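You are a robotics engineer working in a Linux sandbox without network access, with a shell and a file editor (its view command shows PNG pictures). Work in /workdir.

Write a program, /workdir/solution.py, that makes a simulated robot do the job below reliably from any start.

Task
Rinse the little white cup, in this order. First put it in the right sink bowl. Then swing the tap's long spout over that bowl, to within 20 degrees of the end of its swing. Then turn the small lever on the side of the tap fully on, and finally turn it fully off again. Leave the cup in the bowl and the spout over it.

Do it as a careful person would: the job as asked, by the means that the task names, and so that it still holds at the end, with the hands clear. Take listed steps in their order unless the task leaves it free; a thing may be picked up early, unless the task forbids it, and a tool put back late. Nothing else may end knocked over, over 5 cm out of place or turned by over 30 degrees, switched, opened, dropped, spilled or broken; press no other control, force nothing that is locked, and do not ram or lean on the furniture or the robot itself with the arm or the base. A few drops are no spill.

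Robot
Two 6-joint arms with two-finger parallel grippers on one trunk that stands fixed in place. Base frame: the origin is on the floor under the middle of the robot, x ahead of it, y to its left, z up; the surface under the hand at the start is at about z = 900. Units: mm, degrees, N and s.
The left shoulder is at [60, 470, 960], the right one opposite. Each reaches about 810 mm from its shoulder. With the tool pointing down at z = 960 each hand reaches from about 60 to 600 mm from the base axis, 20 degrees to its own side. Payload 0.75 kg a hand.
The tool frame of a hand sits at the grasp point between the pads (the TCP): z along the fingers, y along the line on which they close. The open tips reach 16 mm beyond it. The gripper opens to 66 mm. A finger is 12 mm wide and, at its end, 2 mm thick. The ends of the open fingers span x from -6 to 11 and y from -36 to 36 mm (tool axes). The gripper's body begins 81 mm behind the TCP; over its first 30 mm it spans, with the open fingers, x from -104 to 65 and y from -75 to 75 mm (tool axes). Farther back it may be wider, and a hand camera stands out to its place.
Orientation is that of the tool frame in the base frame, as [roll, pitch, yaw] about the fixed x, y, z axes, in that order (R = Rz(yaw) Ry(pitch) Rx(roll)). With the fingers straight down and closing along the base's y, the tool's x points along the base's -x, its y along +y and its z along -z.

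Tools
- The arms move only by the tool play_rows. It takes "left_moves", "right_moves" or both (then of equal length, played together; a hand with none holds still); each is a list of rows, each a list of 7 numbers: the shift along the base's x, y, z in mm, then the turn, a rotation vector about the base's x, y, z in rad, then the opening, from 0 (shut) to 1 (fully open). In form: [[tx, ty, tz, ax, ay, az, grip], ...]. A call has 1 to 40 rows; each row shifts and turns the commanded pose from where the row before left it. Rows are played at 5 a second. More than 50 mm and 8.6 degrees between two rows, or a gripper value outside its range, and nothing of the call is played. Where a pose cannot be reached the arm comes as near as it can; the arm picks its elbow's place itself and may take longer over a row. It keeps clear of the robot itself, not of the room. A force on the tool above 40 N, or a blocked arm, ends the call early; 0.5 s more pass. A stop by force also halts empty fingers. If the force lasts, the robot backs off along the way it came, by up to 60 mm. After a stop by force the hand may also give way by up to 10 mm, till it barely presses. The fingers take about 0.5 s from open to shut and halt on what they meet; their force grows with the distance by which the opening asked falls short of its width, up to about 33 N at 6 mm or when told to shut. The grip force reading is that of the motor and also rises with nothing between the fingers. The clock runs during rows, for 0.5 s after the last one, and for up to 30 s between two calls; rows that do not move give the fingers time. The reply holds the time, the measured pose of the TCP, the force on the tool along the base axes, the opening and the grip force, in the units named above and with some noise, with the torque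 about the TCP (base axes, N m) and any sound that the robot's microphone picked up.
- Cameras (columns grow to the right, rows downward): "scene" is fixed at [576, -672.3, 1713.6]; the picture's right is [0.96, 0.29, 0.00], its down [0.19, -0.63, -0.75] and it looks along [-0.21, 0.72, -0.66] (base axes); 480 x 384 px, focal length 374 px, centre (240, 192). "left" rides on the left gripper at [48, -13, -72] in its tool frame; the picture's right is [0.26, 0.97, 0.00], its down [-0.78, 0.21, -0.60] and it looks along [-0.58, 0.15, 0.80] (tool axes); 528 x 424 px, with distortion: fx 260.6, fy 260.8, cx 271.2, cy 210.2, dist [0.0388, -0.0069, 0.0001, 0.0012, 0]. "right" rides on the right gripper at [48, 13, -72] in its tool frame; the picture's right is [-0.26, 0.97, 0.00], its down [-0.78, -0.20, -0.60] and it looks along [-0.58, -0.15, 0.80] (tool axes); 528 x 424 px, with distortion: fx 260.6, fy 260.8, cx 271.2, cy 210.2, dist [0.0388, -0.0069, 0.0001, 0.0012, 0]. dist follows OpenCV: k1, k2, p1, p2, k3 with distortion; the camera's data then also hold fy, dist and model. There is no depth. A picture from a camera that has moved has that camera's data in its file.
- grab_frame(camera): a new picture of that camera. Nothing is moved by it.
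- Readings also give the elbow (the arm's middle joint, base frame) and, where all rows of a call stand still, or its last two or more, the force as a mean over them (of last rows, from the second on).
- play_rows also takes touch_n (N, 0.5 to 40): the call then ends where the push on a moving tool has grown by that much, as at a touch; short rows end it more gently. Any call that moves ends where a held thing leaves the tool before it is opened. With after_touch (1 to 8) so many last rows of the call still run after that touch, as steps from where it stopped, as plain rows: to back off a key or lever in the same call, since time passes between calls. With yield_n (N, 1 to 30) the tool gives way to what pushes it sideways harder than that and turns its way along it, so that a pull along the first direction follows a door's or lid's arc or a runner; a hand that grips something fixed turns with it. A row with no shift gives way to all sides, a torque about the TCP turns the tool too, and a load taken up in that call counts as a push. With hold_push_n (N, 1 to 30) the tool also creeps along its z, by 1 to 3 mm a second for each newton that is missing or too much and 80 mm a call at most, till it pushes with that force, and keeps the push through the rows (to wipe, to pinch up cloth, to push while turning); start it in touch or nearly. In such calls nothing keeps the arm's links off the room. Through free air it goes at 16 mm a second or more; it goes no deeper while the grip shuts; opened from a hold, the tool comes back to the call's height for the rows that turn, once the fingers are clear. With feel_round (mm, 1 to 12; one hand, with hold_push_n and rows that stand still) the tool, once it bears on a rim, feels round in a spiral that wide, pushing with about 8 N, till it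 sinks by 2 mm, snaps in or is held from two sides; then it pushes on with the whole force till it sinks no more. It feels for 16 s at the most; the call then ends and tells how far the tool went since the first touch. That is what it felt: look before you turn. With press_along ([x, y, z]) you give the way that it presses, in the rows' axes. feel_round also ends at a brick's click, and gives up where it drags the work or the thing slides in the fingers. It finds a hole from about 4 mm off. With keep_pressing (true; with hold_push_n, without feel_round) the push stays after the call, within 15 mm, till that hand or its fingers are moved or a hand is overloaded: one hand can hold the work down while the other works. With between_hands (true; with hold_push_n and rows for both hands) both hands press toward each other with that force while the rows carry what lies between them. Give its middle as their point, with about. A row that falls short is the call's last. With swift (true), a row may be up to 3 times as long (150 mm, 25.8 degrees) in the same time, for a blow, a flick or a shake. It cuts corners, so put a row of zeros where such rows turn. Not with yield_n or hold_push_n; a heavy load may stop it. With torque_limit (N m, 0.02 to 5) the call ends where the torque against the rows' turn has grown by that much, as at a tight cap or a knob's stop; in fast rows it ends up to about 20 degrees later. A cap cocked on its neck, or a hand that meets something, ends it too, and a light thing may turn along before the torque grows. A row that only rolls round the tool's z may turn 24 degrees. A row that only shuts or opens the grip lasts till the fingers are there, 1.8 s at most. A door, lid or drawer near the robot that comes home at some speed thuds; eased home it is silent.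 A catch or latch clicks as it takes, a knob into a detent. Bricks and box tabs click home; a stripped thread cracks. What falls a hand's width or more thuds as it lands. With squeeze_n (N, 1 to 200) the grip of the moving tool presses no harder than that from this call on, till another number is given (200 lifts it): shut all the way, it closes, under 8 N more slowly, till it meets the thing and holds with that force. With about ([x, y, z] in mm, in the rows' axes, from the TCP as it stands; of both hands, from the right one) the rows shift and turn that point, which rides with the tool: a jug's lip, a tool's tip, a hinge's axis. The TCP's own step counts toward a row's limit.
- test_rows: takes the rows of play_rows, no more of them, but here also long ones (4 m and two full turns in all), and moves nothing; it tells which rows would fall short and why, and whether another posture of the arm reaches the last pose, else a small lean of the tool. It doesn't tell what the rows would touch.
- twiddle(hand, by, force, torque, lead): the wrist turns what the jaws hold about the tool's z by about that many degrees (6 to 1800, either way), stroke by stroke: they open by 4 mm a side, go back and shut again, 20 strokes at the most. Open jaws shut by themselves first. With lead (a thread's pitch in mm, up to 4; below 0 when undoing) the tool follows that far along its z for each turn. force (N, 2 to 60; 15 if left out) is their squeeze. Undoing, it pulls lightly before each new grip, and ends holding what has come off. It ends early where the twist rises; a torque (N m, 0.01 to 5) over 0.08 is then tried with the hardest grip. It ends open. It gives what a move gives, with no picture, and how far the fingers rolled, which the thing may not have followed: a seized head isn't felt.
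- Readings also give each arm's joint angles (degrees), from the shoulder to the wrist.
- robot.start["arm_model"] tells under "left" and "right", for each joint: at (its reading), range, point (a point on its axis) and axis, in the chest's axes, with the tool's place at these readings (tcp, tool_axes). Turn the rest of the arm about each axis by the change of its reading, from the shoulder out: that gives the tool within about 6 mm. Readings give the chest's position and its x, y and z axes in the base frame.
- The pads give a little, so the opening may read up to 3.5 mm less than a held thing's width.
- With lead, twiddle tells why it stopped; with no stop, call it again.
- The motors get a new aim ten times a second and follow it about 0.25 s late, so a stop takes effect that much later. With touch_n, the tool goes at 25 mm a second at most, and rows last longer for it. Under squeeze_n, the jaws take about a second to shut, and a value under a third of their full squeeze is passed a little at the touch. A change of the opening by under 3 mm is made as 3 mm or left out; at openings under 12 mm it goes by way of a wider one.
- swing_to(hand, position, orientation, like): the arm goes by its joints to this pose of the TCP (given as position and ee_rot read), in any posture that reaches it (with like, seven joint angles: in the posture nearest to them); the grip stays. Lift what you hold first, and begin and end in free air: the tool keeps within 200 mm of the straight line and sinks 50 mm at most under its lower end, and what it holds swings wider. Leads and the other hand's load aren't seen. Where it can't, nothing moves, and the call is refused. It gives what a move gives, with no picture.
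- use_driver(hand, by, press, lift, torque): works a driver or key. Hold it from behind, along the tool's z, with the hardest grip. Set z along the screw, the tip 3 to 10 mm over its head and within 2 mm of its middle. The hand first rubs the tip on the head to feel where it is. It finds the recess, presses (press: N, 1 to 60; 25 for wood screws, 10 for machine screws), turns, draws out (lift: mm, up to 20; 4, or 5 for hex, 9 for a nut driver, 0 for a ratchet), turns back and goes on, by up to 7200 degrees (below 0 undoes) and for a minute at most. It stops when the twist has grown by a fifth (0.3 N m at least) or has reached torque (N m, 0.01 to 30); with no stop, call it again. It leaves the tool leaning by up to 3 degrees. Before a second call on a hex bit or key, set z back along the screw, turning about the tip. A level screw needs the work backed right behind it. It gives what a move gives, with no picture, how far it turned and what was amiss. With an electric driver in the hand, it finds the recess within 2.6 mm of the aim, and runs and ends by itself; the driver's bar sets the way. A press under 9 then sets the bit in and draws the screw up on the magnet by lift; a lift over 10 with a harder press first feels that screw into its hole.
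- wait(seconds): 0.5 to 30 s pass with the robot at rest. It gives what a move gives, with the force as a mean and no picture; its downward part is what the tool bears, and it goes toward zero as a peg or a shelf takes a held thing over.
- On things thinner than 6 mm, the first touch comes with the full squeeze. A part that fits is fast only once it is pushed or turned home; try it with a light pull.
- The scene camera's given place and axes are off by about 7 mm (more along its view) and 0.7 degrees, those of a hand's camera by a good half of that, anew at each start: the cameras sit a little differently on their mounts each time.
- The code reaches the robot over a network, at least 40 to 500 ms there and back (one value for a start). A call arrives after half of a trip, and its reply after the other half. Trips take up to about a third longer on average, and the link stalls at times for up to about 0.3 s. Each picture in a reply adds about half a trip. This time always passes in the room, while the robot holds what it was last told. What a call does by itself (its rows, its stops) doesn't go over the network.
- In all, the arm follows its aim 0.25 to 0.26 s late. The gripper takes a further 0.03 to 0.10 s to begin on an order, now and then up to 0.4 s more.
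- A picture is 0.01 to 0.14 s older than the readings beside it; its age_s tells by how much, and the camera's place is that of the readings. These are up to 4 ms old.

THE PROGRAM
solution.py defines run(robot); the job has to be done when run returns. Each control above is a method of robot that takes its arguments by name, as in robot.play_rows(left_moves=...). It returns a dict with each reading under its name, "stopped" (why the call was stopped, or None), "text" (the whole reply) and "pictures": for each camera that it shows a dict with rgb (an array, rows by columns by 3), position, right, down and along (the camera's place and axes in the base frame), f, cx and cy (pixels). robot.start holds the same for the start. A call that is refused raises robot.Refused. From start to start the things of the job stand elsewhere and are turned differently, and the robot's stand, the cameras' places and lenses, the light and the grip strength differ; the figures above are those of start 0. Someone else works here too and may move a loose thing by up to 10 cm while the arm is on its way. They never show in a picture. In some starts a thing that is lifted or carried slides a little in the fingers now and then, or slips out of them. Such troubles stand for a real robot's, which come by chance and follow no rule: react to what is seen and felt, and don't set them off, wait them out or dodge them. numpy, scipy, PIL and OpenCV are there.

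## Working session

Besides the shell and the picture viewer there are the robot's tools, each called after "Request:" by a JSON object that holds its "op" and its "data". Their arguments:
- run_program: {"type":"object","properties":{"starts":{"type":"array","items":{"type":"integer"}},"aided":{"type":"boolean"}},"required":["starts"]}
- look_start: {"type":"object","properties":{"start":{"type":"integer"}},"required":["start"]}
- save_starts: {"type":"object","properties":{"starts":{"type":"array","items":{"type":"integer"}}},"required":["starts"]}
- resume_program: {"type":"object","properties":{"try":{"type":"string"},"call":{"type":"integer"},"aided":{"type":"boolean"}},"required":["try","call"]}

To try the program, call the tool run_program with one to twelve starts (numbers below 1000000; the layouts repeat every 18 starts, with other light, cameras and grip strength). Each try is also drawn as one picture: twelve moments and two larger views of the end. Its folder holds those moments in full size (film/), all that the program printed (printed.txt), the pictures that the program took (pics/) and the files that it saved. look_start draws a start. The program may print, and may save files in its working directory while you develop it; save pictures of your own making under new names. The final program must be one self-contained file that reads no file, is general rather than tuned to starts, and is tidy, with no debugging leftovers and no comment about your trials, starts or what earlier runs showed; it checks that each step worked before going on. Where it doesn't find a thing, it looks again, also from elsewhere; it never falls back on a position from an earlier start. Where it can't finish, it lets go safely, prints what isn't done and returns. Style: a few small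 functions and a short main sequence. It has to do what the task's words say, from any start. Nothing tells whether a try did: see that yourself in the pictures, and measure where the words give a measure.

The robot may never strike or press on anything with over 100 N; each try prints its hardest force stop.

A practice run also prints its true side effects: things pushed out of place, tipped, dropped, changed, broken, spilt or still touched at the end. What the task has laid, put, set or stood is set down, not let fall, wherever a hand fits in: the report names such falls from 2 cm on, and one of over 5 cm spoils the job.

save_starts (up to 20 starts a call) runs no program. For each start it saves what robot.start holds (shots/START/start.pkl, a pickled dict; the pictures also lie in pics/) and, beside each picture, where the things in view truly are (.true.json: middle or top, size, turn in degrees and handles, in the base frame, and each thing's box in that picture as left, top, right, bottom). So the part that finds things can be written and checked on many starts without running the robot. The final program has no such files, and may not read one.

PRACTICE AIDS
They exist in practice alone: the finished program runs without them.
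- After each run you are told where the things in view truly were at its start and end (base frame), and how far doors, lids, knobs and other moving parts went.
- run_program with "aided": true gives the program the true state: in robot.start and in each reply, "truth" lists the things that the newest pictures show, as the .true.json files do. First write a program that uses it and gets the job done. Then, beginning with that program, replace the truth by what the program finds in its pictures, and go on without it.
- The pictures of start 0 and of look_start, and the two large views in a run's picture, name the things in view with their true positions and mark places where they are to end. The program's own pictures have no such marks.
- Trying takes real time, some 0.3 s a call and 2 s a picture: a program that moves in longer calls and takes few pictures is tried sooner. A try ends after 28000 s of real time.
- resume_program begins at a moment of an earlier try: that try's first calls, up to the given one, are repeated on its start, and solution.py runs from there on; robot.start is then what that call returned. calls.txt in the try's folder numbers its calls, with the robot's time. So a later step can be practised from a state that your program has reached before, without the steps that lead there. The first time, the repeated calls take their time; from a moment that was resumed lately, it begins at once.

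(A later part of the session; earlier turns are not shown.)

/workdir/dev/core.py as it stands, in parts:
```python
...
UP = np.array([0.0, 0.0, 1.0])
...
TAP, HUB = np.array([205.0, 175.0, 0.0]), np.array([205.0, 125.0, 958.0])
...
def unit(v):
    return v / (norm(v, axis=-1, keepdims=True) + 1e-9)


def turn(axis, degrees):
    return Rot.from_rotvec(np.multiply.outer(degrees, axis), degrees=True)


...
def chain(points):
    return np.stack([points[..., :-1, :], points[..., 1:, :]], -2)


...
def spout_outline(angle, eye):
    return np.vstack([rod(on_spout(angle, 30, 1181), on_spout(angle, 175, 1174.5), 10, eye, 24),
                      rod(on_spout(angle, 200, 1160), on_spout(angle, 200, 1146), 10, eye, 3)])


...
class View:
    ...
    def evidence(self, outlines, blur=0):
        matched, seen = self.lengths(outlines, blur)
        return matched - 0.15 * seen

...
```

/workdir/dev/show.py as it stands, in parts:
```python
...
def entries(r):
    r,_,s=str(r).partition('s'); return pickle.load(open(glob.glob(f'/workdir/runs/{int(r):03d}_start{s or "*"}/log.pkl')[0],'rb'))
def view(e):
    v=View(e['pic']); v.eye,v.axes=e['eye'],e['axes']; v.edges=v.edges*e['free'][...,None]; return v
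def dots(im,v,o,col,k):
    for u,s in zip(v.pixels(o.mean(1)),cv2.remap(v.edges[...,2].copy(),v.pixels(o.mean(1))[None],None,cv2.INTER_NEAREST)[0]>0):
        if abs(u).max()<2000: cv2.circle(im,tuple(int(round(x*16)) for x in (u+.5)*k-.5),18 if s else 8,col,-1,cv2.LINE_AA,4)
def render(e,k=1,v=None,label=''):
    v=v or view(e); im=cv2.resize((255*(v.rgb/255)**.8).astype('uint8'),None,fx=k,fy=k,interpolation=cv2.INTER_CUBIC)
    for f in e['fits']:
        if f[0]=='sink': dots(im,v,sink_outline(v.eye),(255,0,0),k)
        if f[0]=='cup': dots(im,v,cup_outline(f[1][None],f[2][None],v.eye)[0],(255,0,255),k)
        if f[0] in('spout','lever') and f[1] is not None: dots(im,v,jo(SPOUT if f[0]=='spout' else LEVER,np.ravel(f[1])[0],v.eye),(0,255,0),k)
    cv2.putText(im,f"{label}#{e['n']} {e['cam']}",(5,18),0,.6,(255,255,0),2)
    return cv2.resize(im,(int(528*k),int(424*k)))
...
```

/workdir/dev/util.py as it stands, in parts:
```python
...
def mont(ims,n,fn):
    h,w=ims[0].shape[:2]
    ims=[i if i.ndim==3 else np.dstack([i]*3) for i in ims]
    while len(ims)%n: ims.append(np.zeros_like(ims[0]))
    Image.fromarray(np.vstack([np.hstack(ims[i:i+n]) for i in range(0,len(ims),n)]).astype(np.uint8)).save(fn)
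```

Request:
{"op": "run_program", "data": {"starts": [27,28,31,32,33,34,35,37]}}

```text
start 27: the program ran to its end; ended at 190 s after 113 calls; force stops 0; side effects: none; picture: runs/017_start27/film.png
truly, at the start (base frame, mm): kahawa cup middle [445.0, -220.0, 927.0], turned 171.0 degrees; sink right top [540.0, 55.0, 754.0], turned -90.0 degrees; sink swivel spout middle [680.0, 241.0, 1136.0], turned to -10.0 degrees (shut -50.0, open 50.0); sink tap lever middle [745.0, 181.0, 969.0], turned to 0.0 degrees (shut 0.0, open 50.0); microwave door middle [429.0, -595.0, 1021.0], turned to 0.0 degrees (shut 0.0, open 100.0); microwave power middle [281.0, -721.0, 1040.0], turned to 100.0 degrees (shut 0.0, open 100.0); microwave timer middle [281.0, -721.0, 965.0], turned to 0.0 degrees (shut 0.0, open 180.0); tea glass middle [533.0, -280.0, 943.0], turned -90.0 degrees; microwave middle [507.0, -723.0, 1017.0], turned -134.0 degrees; sandwich maker plug middle [290.0, 783.0, 921.0], turned 142.0 degrees; white plate middle [738.0, -375.0, 1168.0], turned 0.0 degrees
truly, at the end (base frame, mm): kahawa cup middle [560.0, 13.0, 778.0], turned -122.0 degrees; sink right top [540.0, 55.0, 754.0], turned -90.0 degrees; sink swivel spout middle [699.0, 183.0, 1136.0], turned to 45.4 degrees (shut -50.0, open 50.0); sink tap lever middle [745.0, 181.0, 969.0], turned to -0.0 degrees (shut 0.0, open 50.0); microwave door middle [429.0, -595.0, 1021.0], turned to 0.0 degrees (shut 0.0, open 100.0); microwave power middle [281.0, -721.0, 1040.0], turned to 100.0 degrees (shut 0.0, open 100.0); microwave timer middle [281.0, -721.0, 965.0], turned to 0.0 degrees (shut 0.0, open 180.0); tea glass middle [533.0, -280.0, 943.0], turned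 -90.0 degrees; microwave middle [507.0, -723.0, 1017.0], turned -134.0 degrees
truly, parts that move: sink swivel spout turns from -50 (shut) to 50 (open) degrees: -10 at the start, -10 to 45.4 on the way, 45.4 at the end; sink tap lever turns from 0 (shut) to 50 (open) degrees: 0 at the start, 0 to 48.8 on the way, -0 at the end; microwave door turns from 0 (shut) to 100 (open) degrees: 0 at the start, 0 to 0 on the way, 0 at the end; microwave power turns from 0 (shut) to 100 (open) degrees: 100 at the start, 100 to 100 on the way, 100 at the end; microwave timer turns from 0 (shut) to 180 (open) degrees: 0 at the start, 0 to 0 on the way, 0 at the end; right sink cupboard door turns from 0 (shut) to 95 (open) degrees: 0 at the start, 0 to 0 on the way, 0 at the end

start 28: the program ran to its end; ended at 149 s after 96 calls; force stops 0; side effects: none; picture: runs/017_start28/film.png
truly, at the start (base frame, mm): kahawa cup middle [431.0, -211.0, 927.0], turned -75.0 degrees; sink right top [490.0, 55.0, 754.0], turned -90.0 degrees; sink swivel spout middle [630.0, 241.0, 1136.0], turned to -10.0 degrees (shut -50.0, open 50.0); sink tap lever middle [695.0, 181.0, 969.0], turned to 0.0 degrees (shut 0.0, open 50.0); microwave door middle [379.0, -595.0, 1021.0], turned to 0.0 degrees (shut 0.0, open 100.0); tea glass middle [340.0, -351.0, 943.0], turned -90.0 degrees; microwave timer middle [231.0, -721.0, 965.0], turned to 0.0 degrees (shut 0.0, open 180.0); microwave middle [457.0, -723.0, 1017.0], turned -134.0 degrees; sandwich maker plug middle [240.0, 783.0, 921.0], turned 142.0 degrees; white plate middle [688.0, -375.0, 1168.0], turned 0.0 degrees; white plate middle [688.0, -341.0, 1168.0], turned 0.0 degrees; flask stopper middle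 [528.0, 815.0, 1142.0], turned -30.0 degrees; white plate middle [688.0, -307.0, 1168.0], turned 0.0 degrees; white plate middle [688.0, -273.0, 1168.0], turned 0.0 degrees; dish rack middle [686.0, -290.0, 1054.0], turned -90.0 degrees; vacuum flask middle [543.0, 806.0, 1011.0], turned -30.0 degrees
truly, at the end (base frame, mm): kahawa cup middle [518.0, 21.0, 778.0], turned -25.0 degrees; sink right top [490.0, 55.0, 754.0], turned -90.0 degrees; sink swivel spout middle [648.0, 184.0, 1136.0], turned to 44.5 degrees (shut -50.0, open 50.0); sink tap lever middle [695.0, 181.0, 969.0], turned to 0.0 degrees (shut 0.0, open 50.0); microwave door middle [379.0, -595.0, 1021.0], turned to 0.0 degrees (shut 0.0, open 100.0); tea glass middle [340.0, -351.0, 943.0], turned -90.0 degrees; microwave middle [457.0, -723.0, 1017.0], turned -134.0 degrees; sandwich maker plug middle [240.0, 783.0, 921.0], turned 142.0 degrees; white plate middle [688.0, -375.0, 1168.0], turned 0.0 degrees; white plate middle [688.0, -341.0, 1168.0], turned 0.0 degrees; flask stopper middle [528.0, 815.0, 1142.0], turned -30.0 degrees; white plate middle [688.0, -307.0, 1168.0], turned 0.0 degrees; white plate middle [688.0, -273.0, 1168.0], turned 0.0 degrees; dish rack middle [686.0, -290.0, 1054.0], turned -90.0 degrees; vacuum flask middle [543.0, 806.0, 1011.0], turned -30.0 degrees; white plate middle [688.0, -239.0, 1168.0], turned 0.0 degrees
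truly, parts that move: sink swivel spout turns from -50 (shut) to 50 (open) degrees: -10 at the start, -10 to 44.5 on the way, 44.5 at the end; sink tap lever turns from 0 (shut) to 50 (open) degrees: 0 at the start, 0 to 49.3 on the way, 0 at the end; microwave door turns from 0 (shut) to 100 (open) degrees: 0 at the start, 0 to 0 on the way, 0 at the end; microwave timer turns from 0 (shut) to 180 (open) degrees: 0 at the start, 0 to 0 on the way, 0 at the end

start 31: the program ran to its end; ended at 171 s after 96 calls; force stops 0; side effects: none; picture: runs/017_start31/film.png
truly, at the start (base frame, mm): kahawa cup middle [488.0, -137.0, 927.0], turned -125.0 degrees; sink right top [540.0, 105.0, 754.0], turned -90.0 degrees; sink swivel spout middle [680.0, 291.0, 1136.0], turned to -10.0 degrees (shut -50.0, open 50.0); sink tap lever middle [745.0, 231.0, 969.0], turned to 0.0 degrees (shut 0.0, open 50.0); microwave door middle [429.0, -545.0, 1021.0], turned to 0.0 degrees (shut 0.0, open 100.0); microwave power middle [281.0, -671.0, 1040.0], turned to 100.0 degrees (shut 0.0, open 100.0); microwave timer middle [281.0, -671.0, 965.0], turned to 0.0 degrees (shut 0.0, open 180.0); microwave middle [507.0, -673.0, 1017.0], turned -134.0 degrees; sandwich maker socket switch middle [150.0, 684.0, 891.0], turned to 40.0 degrees (shut 0.0, open 40.0); tea glass middle [577.0, -230.0, 943.0], turned -90.0 degrees; sandwich maker plug middle [290.0, 833.0, 921.0], turned 142.0 degrees
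truly, at the end (base frame, mm): kahawa cup middle [554.0, 66.0, 778.0], turned -52.0 degrees; sink right top [540.0, 105.0, 754.0], turned -90.0 degrees; sink swivel spout middle [699.0, 233.0, 1136.0], turned to 45.8 degrees (shut -50.0, open 50.0); sink tap lever middle [745.0, 231.0, 969.0], turned to -0.0 degrees (shut 0.0, open 50.0); microwave door middle [429.0, -545.0, 1021.0], turned to 0.0 degrees (shut 0.0, open 100.0); microwave power middle [281.0, -671.0, 1040.0], turned to 100.0 degrees (shut 0.0, open 100.0); microwave timer middle [281.0, -671.0, 965.0], turned to 0.0 degrees (shut 0.0, open 180.0); microwave middle [507.0, -673.0, 1017.0], turned -134.0 degrees; tea glass middle [577.0, -230.0, 943.0], turned -90.0 degrees; sandwich maker plug middle [290.0, 833.0, 921.0], turned 142.0 degrees
truly, parts that move: sink swivel spout turns from -50 (shut) to 50 (open) degrees: -10 at the start, -10 to 45.8 on the way, 45.8 at the end; sink tap lever turns from 0 (shut) to 50 (open) degrees: 0 at the start, 0 to 50 on the way, -0 at the end; microwave door turns from 0 (shut) to 100 (open) degrees: 0 at the start, 0 to 0 on the way, 0 at the end; microwave power turns from 0 (shut) to 100 (open) degrees: 100 at the start, 100 to 100 on the way, 100 at the end; microwave timer turns from 0 (shut) to 180 (open) degrees: 0 at the start, 0 to 0 on the way, 0 at the end; sandwich maker socket switch turns from 0 (shut) to 40 (open) degrees: 40 at the start, 40 to 40 on the way, 40 at the end; right sink cupboard door turns from 0 (shut) to 95 (open) degrees: 0 at the start, 0 to 0 on the way, 0 at the end

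start 32: the program ran to its end; ended at 202 s after 126 calls; force stops 0; side effects: none; picture: runs/017_start32/film.png
truly, at the start (base frame, mm): kahawa cup middle [322.0, -242.0, 927.0], turned -173.0 degrees; sink right top [490.0, 55.0, 754.0], turned -90.0 degrees; sink swivel spout middle [630.0, 241.0, 1136.0], turned to -10.0 degrees (shut -50.0, open 50.0); sink tap lever middle [695.0, 181.0, 969.0], turned to 0.0 degrees (shut 0.0, open 50.0); microwave door middle [379.0, -595.0, 1021.0], turned to 0.0 degrees (shut 0.0, open 100.0); microwave power middle [231.0, -721.0, 1040.0], turned to 100.0 degrees (shut 0.0, open 100.0); tea glass middle [405.0, -280.0, 943.0], turned -90.0 degrees; microwave timer middle [231.0, -721.0, 965.0], turned to 0.0 degrees (shut 0.0, open 180.0); microwave middle [457.0, -723.0, 1017.0], turned -134.0 degrees; sandwich maker plug middle [240.0, 783.0, 921.0], turned 142.0 degrees; white plate middle [688.0, -375.0, 1168.0], turned 0.0 degrees; white plate middle [688.0, -341.0, 1168.0], turned 0.0 degrees; flask stopper middle [528.0, 815.0, 1142.0], turned -30.0 degrees; white plate middle [688.0, -307.0, 1168.0], turned 0.0 degrees; white plate middle [688.0, -273.0, 1168.0], turned 0.0 degrees; dish rack middle [686.0, -290.0, 1054.0], turned -90.0 degrees
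truly, at the end (base frame, mm): kahawa cup middle [515.0, 21.0, 778.0], turned -115.0 degrees; sink right top [490.0, 55.0, 754.0], turned -90.0 degrees; sink swivel spout middle [653.0, 180.0, 1136.0], turned to 50.0 degrees (shut -50.0, open 50.0); sink tap lever middle [695.0, 181.0, 969.0], turned to -0.0 degrees (shut 0.0, open 50.0); microwave door middle [379.0, -595.0, 1021.0], turned to 0.0 degrees (shut 0.0, open 100.0); microwave power middle [231.0, -721.0, 1040.0], turned to 100.0 degrees (shut 0.0, open 100.0); tea glass middle [405.0, -280.0, 943.0], turned -90.0 degrees; microwave timer middle [231.0, -721.0, 965.0], turned to 0.0 degrees (shut 0.0, open 180.0); microwave middle [457.0, -723.0, 1017.0], turned -134.0 degrees; white plate middle [688.0, -375.0, 1168.0], turned 0.0 degrees; white plate middle [688.0, -341.0, 1168.0], turned 0.0 degrees; white plate middle [688.0, -307.0, 1168.0], turned 0.0 degrees; white plate middle [688.0, -273.0, 1168.0], turned 0.0 degrees; dish rack middle [686.0, -290.0, 1054.0], turned -90.0 degrees
truly, parts that move: sink swivel spout turns from -50 (shut) to 50 (open) degrees: -10 at the start, -10 to 50 on the way, 50 at the end; sink tap lever turns from 0 (shut) to 50 (open) degrees: 0 at the start, 0 to 49.1 on the way, -0 at the end; microwave door turns from 0 (shut) to 100 (open) degrees: 0 at the start, 0 to 0 on the way, 0 at the end; microwave power turns from 0 (shut) to 100 (open) degrees: 100 at the start, 100 to 100 on the way, 100 at the end; microwave timer turns from 0 (shut) to 180 (open) degrees: 0 at the start, 0 to 0 on the way, 0 at the end

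start 33: the program ran to its end; ended at 216 s after 114 calls; force stops 0; side effects: none; picture: runs/017_start33/film.png
truly, at the start (base frame, mm): kahawa cup middle [521.0, -256.0, 927.0], turned -71.0 degrees; sink right top [540.0, 55.0, 754.0], turned -90.0 degrees; sink swivel spout middle [680.0, 241.0, 1136.0], turned to -10.0 degrees (shut -50.0, open 50.0); sink tap lever middle [745.0, 181.0, 969.0], turned to 0.0 degrees (shut 0.0, open 50.0); microwave door middle [429.0, -595.0, 1021.0], turned to 0.0 degrees (shut 0.0, open 100.0); tea glass middle [390.0, -344.0, 943.0], turned -90.0 degrees; microwave power middle [281.0, -721.0, 1040.0], turned to 100.0 degrees (shut 0.0, open 100.0); microwave timer middle [281.0, -721.0, 965.0], turned to 0.0 degrees (shut 0.0, open 180.0); microwave middle [507.0, -723.0, 1017.0], turned -134.0 degrees; sandwich maker plug middle [290.0, 783.0, 921.0], turned 142.0 degrees; flask stopper middle [578.0, 815.0, 1142.0], turned -30.0 degrees; white plate middle [738.0, -375.0, 1168.0], turned 0.0 degrees
truly, at the end (base frame, mm): kahawa cup middle [562.0, 27.0, 778.0], turned -28.0 degrees; sink right top [540.0, 55.0, 754.0], turned -90.0 degrees; sink swivel spout middle [702.0, 180.0, 1136.0], turned to 49.1 degrees (shut -50.0, open 50.0); sink tap lever middle [745.0, 181.0, 969.0], turned to -0.0 degrees (shut 0.0, open 50.0); microwave door middle [429.0, -595.0, 1021.0], turned to 0.0 degrees (shut 0.0, open 100.0); tea glass middle [390.0, -344.0, 943.0], turned -90.0 degrees; microwave power middle [281.0, -721.0, 1040.0], turned to 100.0 degrees (shut 0.0, open 100.0); microwave timer middle [281.0, -721.0, 965.0], turned to 0.0 degrees (shut 0.0, open 180.0); microwave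 middle [507.0, -723.0, 1017.0], turned -134.0 degrees; white plate middle [738.0, -375.0, 1168.0], turned 0.0 degrees
truly, parts that move: sink swivel spout turns from -50 (shut) to 50 (open) degrees: -10 at the start, -10 to 49.1 on the way, 49.1 at the end; sink tap lever turns from 0 (shut) to 50 (open) degrees: 0 at the start, 0 to 50 on the way, -0 at the end; microwave door turns from 0 (shut) to 100 (open) degrees: 0 at the start, 0 to 0 on the way, 0 at the end; microwave power turns from 0 (shut) to 100 (open) degrees: 100 at the start, 100 to 100 on the way, 100 at the end; microwave timer turns from 0 (shut) to 180 (open) degrees: 0 at the start, 0 to 0 on the way, 0 at the end; right sink cupboard door turns from 0 (shut) to 95 (open) degrees: 0 at the start, 0 to 0 on the way, 0 at the end

start 34: the program ran to its end; ended at 202 s after 125 calls; force stops 0; side effects: none; picture: runs/017_start34/film.png
truly, at the start (base frame, mm): kahawa cup middle [423.0, -296.0, 927.0], turned 123.0 degrees; sink right top [490.0, 55.0, 754.0], turned -90.0 degrees; sink swivel spout middle [630.0, 241.0, 1136.0], turned to -10.0 degrees (shut -50.0, open 50.0); sink tap lever middle [695.0, 181.0, 969.0], turned to 0.0 degrees (shut 0.0, open 50.0); microwave door middle [379.0, -595.0, 1021.0], turned to 0.0 degrees (shut 0.0, open 100.0); tea glass middle [340.0, -401.0, 943.0], turned -90.0 degrees; microwave middle [457.0, -723.0, 1017.0], turned -134.0 degrees; sandwich maker plug middle [240.0, 783.0, 921.0], turned 142.0 degrees; white plate middle [688.0, -375.0, 1168.0], turned 0.0 degrees; white plate middle [688.0, -341.0, 1168.0], turned 0.0 degrees; flask stopper middle [528.0, 815.0, 1142.0], turned -30.0 degrees; white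 plate middle [688.0, -307.0, 1168.0], turned 0.0 degrees; white plate middle [688.0, -273.0, 1168.0], turned 0.0 degrees; dish rack middle [686.0, -290.0, 1054.0], turned -90.0 degrees; vacuum flask middle [543.0, 806.0, 1011.0], turned -30.0 degrees
truly, at the end (base frame, mm): kahawa cup middle [518.0, 36.0, 778.0], turned 163.0 degrees; sink right top [490.0, 55.0, 754.0], turned -90.0 degrees; sink swivel spout middle [653.0, 180.0, 1136.0], turned to 50.0 degrees (shut -50.0, open 50.0); sink tap lever middle [695.0, 181.0, 969.0], turned to -0.0 degrees (shut 0.0, open 50.0); microwave door middle [379.0, -595.0, 1021.0], turned to 0.0 degrees (shut 0.0, open 100.0); tea glass middle [340.0, -401.0, 943.0], turned -90.0 degrees; microwave middle [457.0, -723.0, 1017.0], turned -134.0 degrees; sandwich maker plug middle [240.0, 783.0, 921.0], turned 142.0 degrees; flask stopper middle [528.0, 815.0, 1142.0], turned -30.0 degrees; white plate middle [688.0, -375.0, 1168.0], turned 0.0 degrees; white plate middle [688.0, -341.0, 1168.0], turned 0.0 degrees; white plate middle [688.0, -307.0, 1168.0], turned 0.0 degrees; vacuum flask middle [543.0, 806.0, 1011.0], turned -30.0 degrees; white plate middle [688.0, -273.0, 1168.0], turned 0.0 degrees; dish rack middle [686.0, -290.0, 1054.0], turned -90.0 degrees; white plate middle [688.0, -239.0, 1168.0], turned 0.0 degrees
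truly, parts that move: sink swivel spout turns from -50 (shut) to 50 (open) degrees: -10 at the start, -10 to 50 on the way, 50 at the end; sink tap lever turns from 0 (shut) to 50 (open) degrees: 0 at the start, 0 to 50 on the way, -0 at the end; microwave door turns from 0 (shut) to 100 (open) degrees: 0 at the start, 0 to 0 on the way, 0 at the end

start 35: the program ran to its end; ended at 158 s after 101 calls; force stops 0; side effects: none; picture: runs/017_start35/film.png
truly, at the start (base frame, mm): kahawa cup middle [416.0, -187.0, 927.0], turned 160.0 degrees; sink right top [490.0, 55.0, 754.0], turned -90.0 degrees; sink swivel spout middle [630.0, 241.0, 1136.0], turned to -10.0 degrees (shut -50.0, open 50.0); sink tap lever middle [695.0, 181.0, 969.0], turned to 0.0 degrees (shut 0.0, open 50.0); microwave door middle [379.0, -595.0, 1021.0], turned to 0.0 degrees (shut 0.0, open 100.0); microwave power middle [231.0, -721.0, 1040.0], turned to 100.0 degrees (shut 0.0, open 100.0); tea glass middle [373.0, -280.0, 943.0], turned -90.0 degrees; microwave timer middle [231.0, -721.0, 965.0], turned to 0.0 degrees (shut 0.0, open 180.0); microwave middle [457.0, -723.0, 1017.0], turned -134.0 degrees; sandwich maker plug middle [240.0, 783.0, 921.0], turned 142.0 degrees; white plate middle [688.0, -375.0, 1168.0], turned 0.0 degrees; white plate middle [688.0, -341.0, 1168.0], turned 0.0 degrees; white plate middle [688.0, -307.0, 1168.0], turned 0.0 degrees; white plate middle [688.0, -273.0, 1168.0], turned 0.0 degrees; dish rack middle [686.0, -290.0, 1054.0], turned -90.0 degrees; vacuum flask middle [543.0, 806.0, 1011.0], turned -30.0 degrees
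truly, at the end (base frame, mm): kahawa cup middle [516.0, 19.0, 778.0], turned -163.0 degrees; sink right top [490.0, 55.0, 754.0], turned -90.0 degrees; sink swivel spout middle [649.0, 183.0, 1136.0], turned to 45.7 degrees (shut -50.0, open 50.0); sink tap lever middle [695.0, 181.0, 969.0], turned to -0.0 degrees (shut 0.0, open 50.0); microwave door middle [379.0, -595.0, 1021.0], turned to 0.0 degrees (shut 0.0, open 100.0); microwave power middle [231.0, -721.0, 1040.0], turned to 100.0 degrees (shut 0.0, open 100.0); tea glass middle [373.0, -280.0, 943.0], turned -90.0 degrees; microwave timer middle [231.0, -721.0, 965.0], turned to 0.0 degrees (shut 0.0, open 180.0); microwave middle [457.0, -723.0, 1017.0], turned -134.0 degrees; white plate middle [688.0, -375.0, 1168.0], turned 0.0 degrees; white plate middle [688.0, -341.0, 1168.0], turned 0.0 degrees; white plate middle [688.0, -307.0, 1168.0], turned 0.0 degrees; white plate middle [688.0, -273.0, 1168.0], turned 0.0 degrees; dish rack middle [686.0, -290.0, 1054.0], turned -90.0 degrees
truly, parts that move: sink swivel spout turns from -50 (shut) to 50 (open) degrees: -10 at the start, -10 to 45.7 on the way, 45.7 at the end; sink tap lever turns from 0 (shut) to 50 (open) degrees: 0 at the start, 0 to 50 on the way, -0 at the end; microwave door turns from 0 (shut) to 100 (open) degrees: 0 at the start, 0 to 0 on the way, 0 at the end; microwave power turns from 0 (shut) to 100 (open) degrees: 100 at the start, 100 to 100 on the way, 100 at the end; microwave timer turns from 0 (shut) to 180 (open) degrees: 0 at the start, 0 to 0 on the way, 0 at the end

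start 37: the program ran to its end; ended at 156 s after 99 calls; force stops 0; side effects: none; picture: runs/017_start37/film.png
truly, at the start (base frame, mm): kahawa cup middle [372.0, -159.0, 927.0], turned -75.0 degrees; sink right top [540.0, 55.0, 754.0], turned -90.0 degrees; sink swivel spout middle [680.0, 241.0, 1136.0], turned to -10.0 degrees (shut -50.0, open 50.0); sink tap lever middle [745.0, 181.0, 969.0], turned to 0.0 degrees (shut 0.0, open 50.0); microwave door middle [429.0, -595.0, 1021.0], turned to 0.0 degrees (shut 0.0, open 100.0); microwave power middle [281.0, -721.0, 1040.0], turned to 100.0 degrees (shut 0.0, open 100.0); tea glass middle [390.0, -312.0, 943.0], turned -90.0 degrees; microwave timer middle [281.0, -721.0, 965.0], turned to 0.0 degrees (shut 0.0, open 180.0); microwave middle [507.0, -723.0, 1017.0], turned -134.0 degrees; sandwich maker plug middle [290.0, 783.0, 921.0], turned 142.0 degrees; white plate middle [738.0, -375.0, 1168.0], turned 0.0 degrees
truly, at the end (base frame, mm): kahawa cup middle [551.0, 11.0, 778.0], turned -31.0 degrees; sink right top [540.0, 55.0, 754.0], turned -90.0 degrees; sink swivel spout middle [702.0, 180.0, 1136.0], turned to 49.5 degrees (shut -50.0, open 50.0); sink tap lever middle [745.0, 181.0, 969.0], turned to 0.0 degrees (shut 0.0, open 50.0); microwave door middle [429.0, -595.0, 1021.0], turned to 0.0 degrees (shut 0.0, open 100.0); microwave power middle [281.0, -721.0, 1040.0], turned to 100.0 degrees (shut 0.0, open 100.0); tea glass middle [390.0, -312.0, 943.0], turned -90.0 degrees; microwave timer middle [281.0, -721.0, 965.0], turned to 0.0 degrees (shut 0.0, open 180.0); microwave middle [507.0, -723.0, 1017.0], turned -134.0 degrees
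truly, parts that move: sink swivel spout turns from -50 (shut) to 50 (open) degrees: -10 at the start, -10 to 49.5 on the way, 49.5 at the end; sink tap lever turns from 0 (shut) to 50 (open) degrees: 0 at the start, 0 to 49 on the way, 0 at the end; microwave door turns from 0 (shut) to 100 (open) degrees: 0 at the start, 0 to 0 on the way, 0 at the end; microwave power turns from 0 (shut) to 100 (open) degrees: 100 at the start, 100 to 100 on the way, 100 at the end; microwave timer turns from 0 (shut) to 180 (open) degrees: 0 at the start, 0 to 0 on the way, 0 at the end; right sink cupboard door turns from 0 (shut) to 95 (open) degrees: 0 at the start, 0 to 0 on the way, 0 at the end
```

```bash
cd /workdir; dev/q 17 | cut -c1-190
```

```text
== 017_start27 r[-6.4 -1.6 3.4] l[ 5.5 -1.3 -2.3] pitch 35
 loc 53 57 41 60 66 65 57 53 67 62 57 66 67 57 56 65 65 57 52 64 67 | cup 41 57 55 57 54 57 56 52
  S0.5 (33 34 38) S6.5 (64 37 34) S45.5 (74 52 17) L0.5 (47 49 31) L49.0 (48 49 26) L49.0 (43 49 27) L0.0 (43 48 33) S45.5 (47 51 18)
    #45 l t73 [ 59 144 1177] e[0 0 0] s494 F5 w25 g4 J[101 47 -16] stopped in row 5 (left hand): the held thing left the tool; the commanded pose is now t
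    Looking again: the left hand was stopped on its way.
== 017_start28 r[-4.1 -2.1 7.6] l[ 1.4 1.6 -4.5] pitch 30
 loc 58 60 54 63 67 65 60 60 67 68 58 58 66 67 54 51 68 67 | cup 55 65 56 54 60 64 61 51
  S-8.0 (52 40 46) S44.5 (70 40 45) L0.0 (37 30 00) L49.5 (45 24 25) L50.0 (41 22 26) L0.0 (33 30 00) S44.5 (71 40 44)
== 017_start31 r[0.9 4.1 2.9] l[ 3. -1. -3.4] pitch 40
 loc 55 53 56 62 69 63 61 60 66 64 56 57 62 65 57 54 62 66 | cup 53 60 54 49 56 61 58 51
  S-5.0 (40 53 52) S46.0 (73 40 42) L0.0 (54 10 46) L50.0 (47 22 22) L50.0 (45 24 20) L0.5 (49 12 35) S46.5 (75 38 43)
== 017_start32 r[ 3.6 4.6 -6.3] l[-2. 1.6 0.9] pitch 30
 loc 64 60 60 63 68 67 58 52 67 61 59 67 66 64 66 68 57 55 63 68 55 50 64 66 | cup 62 65 58 57 60 65 62 51
  S1.0 (26 41 16) S8.5 (57 31 16) S41.5 (27 37 51) S50.0 (74 25 41) L0.5 (47 29 39) L50.0 (48 47 08) L49.5 (48 49 06) L0.5 (48 29 40) S50.0 (73 25 41)
    #44 l t68 [ 61 132 1174] e[0 0 0] s455 F1 w21 g2 J[103 42 -21] stopped in row 7 (left hand): the held thing left the tool; the commanded pose is now t
    Looking again: the left hand was stopped on its way.
== 017_start33 r[-6.6 -0.4 4.5] l[1.5 0.8 0.7] pitch 35
 loc 61 62 59 64 68 66 62 60 70 68 58 54 68 69 62 54 68 69 70 68 69 | cup 52 62 62 60 61 67 57 52
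  S-4.5 (26 32 54) S42.0 (20 53 46) L0.0 (52 42 00) L50.0 (53 42 18) L50.0 (52 42 17) L0.0 (54 42 00) S41.5 (22 53 48) S49.0 (71 55 36)
== 017_start34 r[-5.1 3.6 8.5] l[-1.5 0. 5.7] pitch 35
 loc 64 60 58 64 69 65 59 60 63 67 66 64 65 55 55 65 56 49 61 61 56 50 63 64 | cup 62 64 62 56 63 67 56 47
  S-5.5 (30 49 21) S41.5 (43 42 61) S50.0 (75 38 42) L1.0 (47 26 54) L48.0 (46 22 06) L50.0 (49 23 07) L50.0 (48 24 08) L0.5 (47 25 53) S50.0 (75 38 43)
== 017_start35 r[-0.7 3.4 4.6] l[ 1.2 2.6 -2.5] pitch 30
 loc 62 62 60 64 69 65 64 68 70 69 58 56 64 68 61 54 64 71 | cup 53 63 62 56 66 62 63 55
  S-9.5 (62 60 44) S46.0 (59 55 41) L0.5 (40 48 52) L50.0 (44 52 22) L50.0 (45 52 23) L1.0 (41 49 51) S46.0 (62 55 37)
== 017_start37 r[ 2.3 0.4 10.2] l[ 1.9 6. -1.1] pitch 35
 loc 55 58 53 63 68 63 66 68 69 69 58 56 66 66 56 50 68 69 | cup 58 65 57 49 60 65 54 50
  S-9.5 (70 45 55) S48.0 (68 38 29) L1.5 (43 29 55) L49.5 (49 43 14) L50.0 (48 39 14) L1.5 (48 29 46) S46.5 (71 42 26)
```

```bash
cd /workdir/dev; ./p 17 27 | grep -B4 -m1 ANGLE; ./p 17 32 | grep -m1 ANGLE; python - <<'E'
from show import *
ims=[]
for r in('17s27','17s32'):
    es=[e for e in entries(r) if any(f[0]=='spout' for f in e['fits'])][:3]
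    for e in es:
        im=render(e); v=view(e); dots(im,v,spout_outline(-10,v.eye),(0,128,255),1); ims.append(im)
mont(ims,3,'a.png')
E
```

```text
locate #32 ([2 -4 2] R[0.9 0.5 2.]) q 0.66 
mount left [5.5 -1.3 -2.3]
 #33 l t55 [-22 319 1162] e[-2 -1 -3] s436 F5 w66 g0 J[89 76 -14] 
locate #34 ([-4 -2 2] R[0.7 1.1 0.8]) q 0.65 
ANGLE spout 36 0.5 (0.33 0.34 0.38)
ANGLE spout 35 1.0 (0.26 0.41 0.16)
```

View /workdir/dev/a.png

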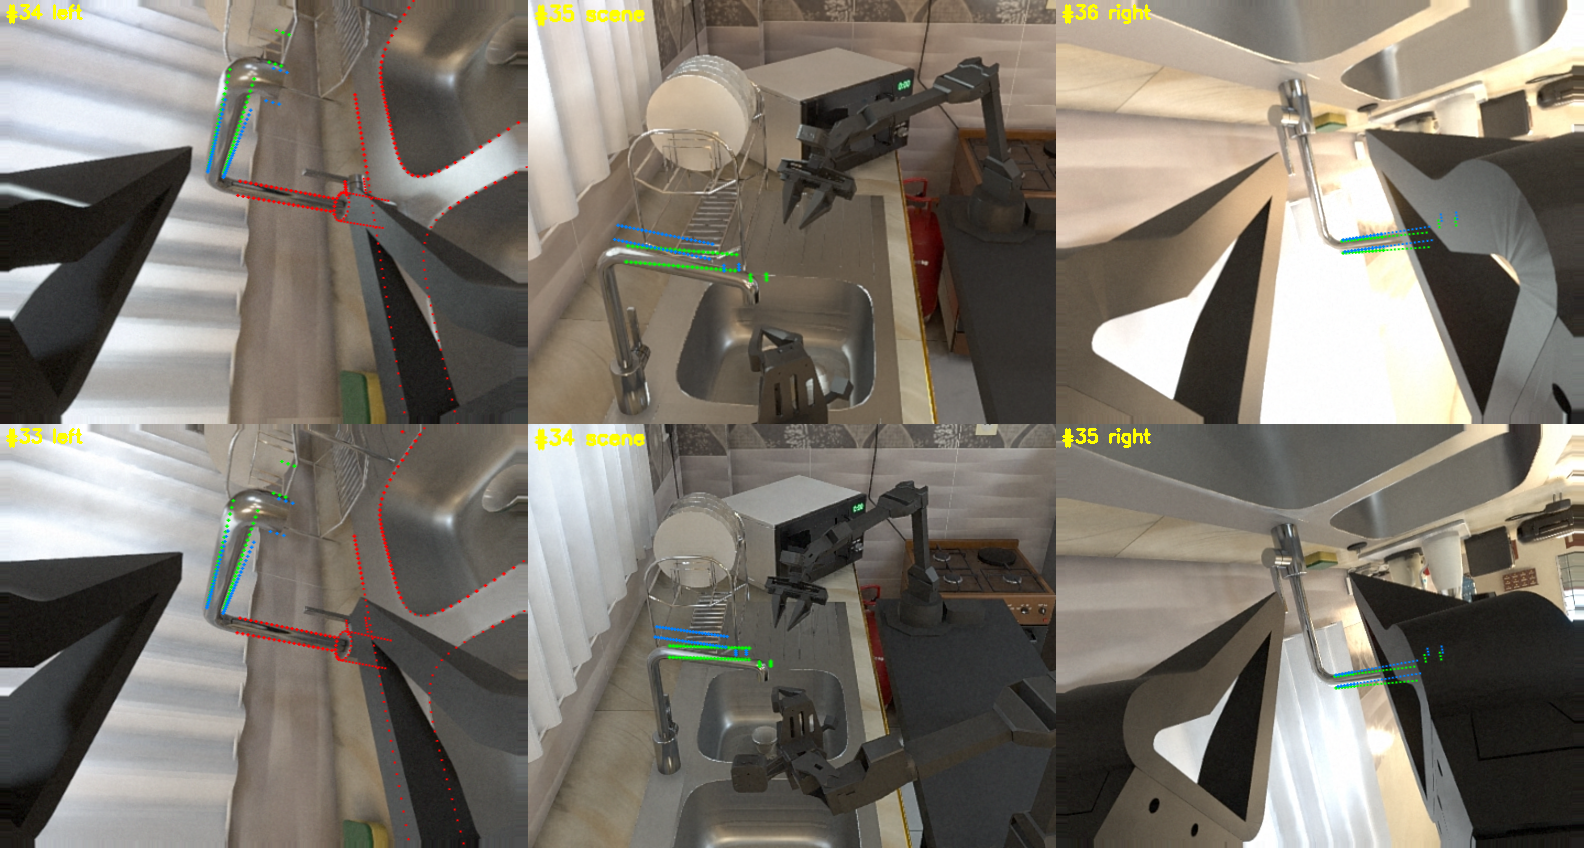

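```bash
cd /workdir/dev; cat > t26.py <<'E'
from show import *
import re
np.set_printoptions(suppress=True,precision=1,linewidth=220)
D=[]
for d in sorted(glob.glob('/workdir/runs/01[0-467]*')):
    r=d.split('/')[-1]; r=f"{int(r[:3])}s{r.split('start')[1]}"; es=entries(r); first=True
    for a,b,c in zip(es,es[1:],es[2:]):
        if b['cam']=='scene' and any(f[0]=='spout' for f in b['fits']):
            t=b['truth'].get('sink swivel spout'); t=-10 if first else float(t[2:]) if t else None; first=False
            if t is not None: D.append((r,t,[view(e) for e in(a,b,c)]))
print(len(D))
def tube(P,r,eye):
    side=unit(np.cross(np.gradient(P,axis=0),eye-P))*r
    return np.vstack([chain(P+side),chain(P-side)])
def make(R=22,top=1174.5,rad=200,end=1146,r=10):
    t=np.linspace(0,np.pi/2,10)[1:]
    P=np.vstack([np.linspace([-30,0,1181],[R-rad,0,top],25),np.stack([R-rad-R*np.sin(t),0*t,top-R+R*np.cos(t)],1),[[-rad,0,min(end,top-R-2)]]])
    return lambda a,eye:tube(TAP+turn(UP,a).apply(P),r,eye)
A=np.arange(-56,56.1,.5)
def test(o,dzs=[0],blur=.7):
    E=[];Q=[]
    for r,t,vs in D:
        Rs=[]
        for v in vs:
            O=np.array([o(a,v.eye) for a in A]); Rs.append(np.max([v.evidence(O+dz*UP,blur) for dz in dzs],0))
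        S=sum(Rs); E.append([A[R.argmax()]-t for R in Rs+[S]]); Q.append(S[abs(A-t)<=3].max()-S[abs(A-t)>5].max())
    E=np.array(E); print('  bad per view',(abs(E)>3).sum(0),'sum err',np.sort(E[:,3])[[0,1,2,-3,-2,-1]],'margin',np.sort(Q)[:5])
if __name__=='__main__':
    test(spout_outline)
    for R in(14,22,28): print(R); test(make(R))
    print('blur'); test(make(),blur=2)
    print('dz'); test(make(),range(-4,5)); test(make(),range(-6,7,2),1)
E
time python t26.py
```

```text
46
  bad per view [26  5  8  6] sum err [-1.1 -1.  -0.6  5.5 10.5 11. ] margin [-22.2 -10.7  -7.5  -7.3  -4.5]
14
  bad per view [19  9  6  4] sum err [-2.  -1.5 -1.   4.6  5.   6. ] margin [-14.6  -4.4   7.1   7.2   9.6]
22
  bad per view [23  9 10  4] sum err [-2.5 -0.5 -0.5  4.6  5.   7.5] margin [-14.6 -14.3  -4.1   3.8   6.3]
28
  bad per view [23  8 12  8] sum err [-4.5 -0.5 -0.5  5.5  8.  11.7] margin [-26.  -13.  -12.5  -9.4  -3.7]
blur
  bad per view [18 10  7  3] sum err [-1.  -1.  -0.1  4.1  4.5  6.5] margin [-6.5 -3.3  5.1  7.7 14.3]
dz
  bad per view [ 7  6 12  0] sum err [-1.6 -1.  -1.   2.   2.   3. ] margin [18.3 34.2 35.  35.5 35.5]
  bad per view [ 7  2 12  0] sum err [-1.  -1.  -1.   2.5  2.5  3. ] margin [21.7 25.  31.7 33.6 37.3]
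real	0m40.484s
user	0m33.834s
sys	0m1.767s
```

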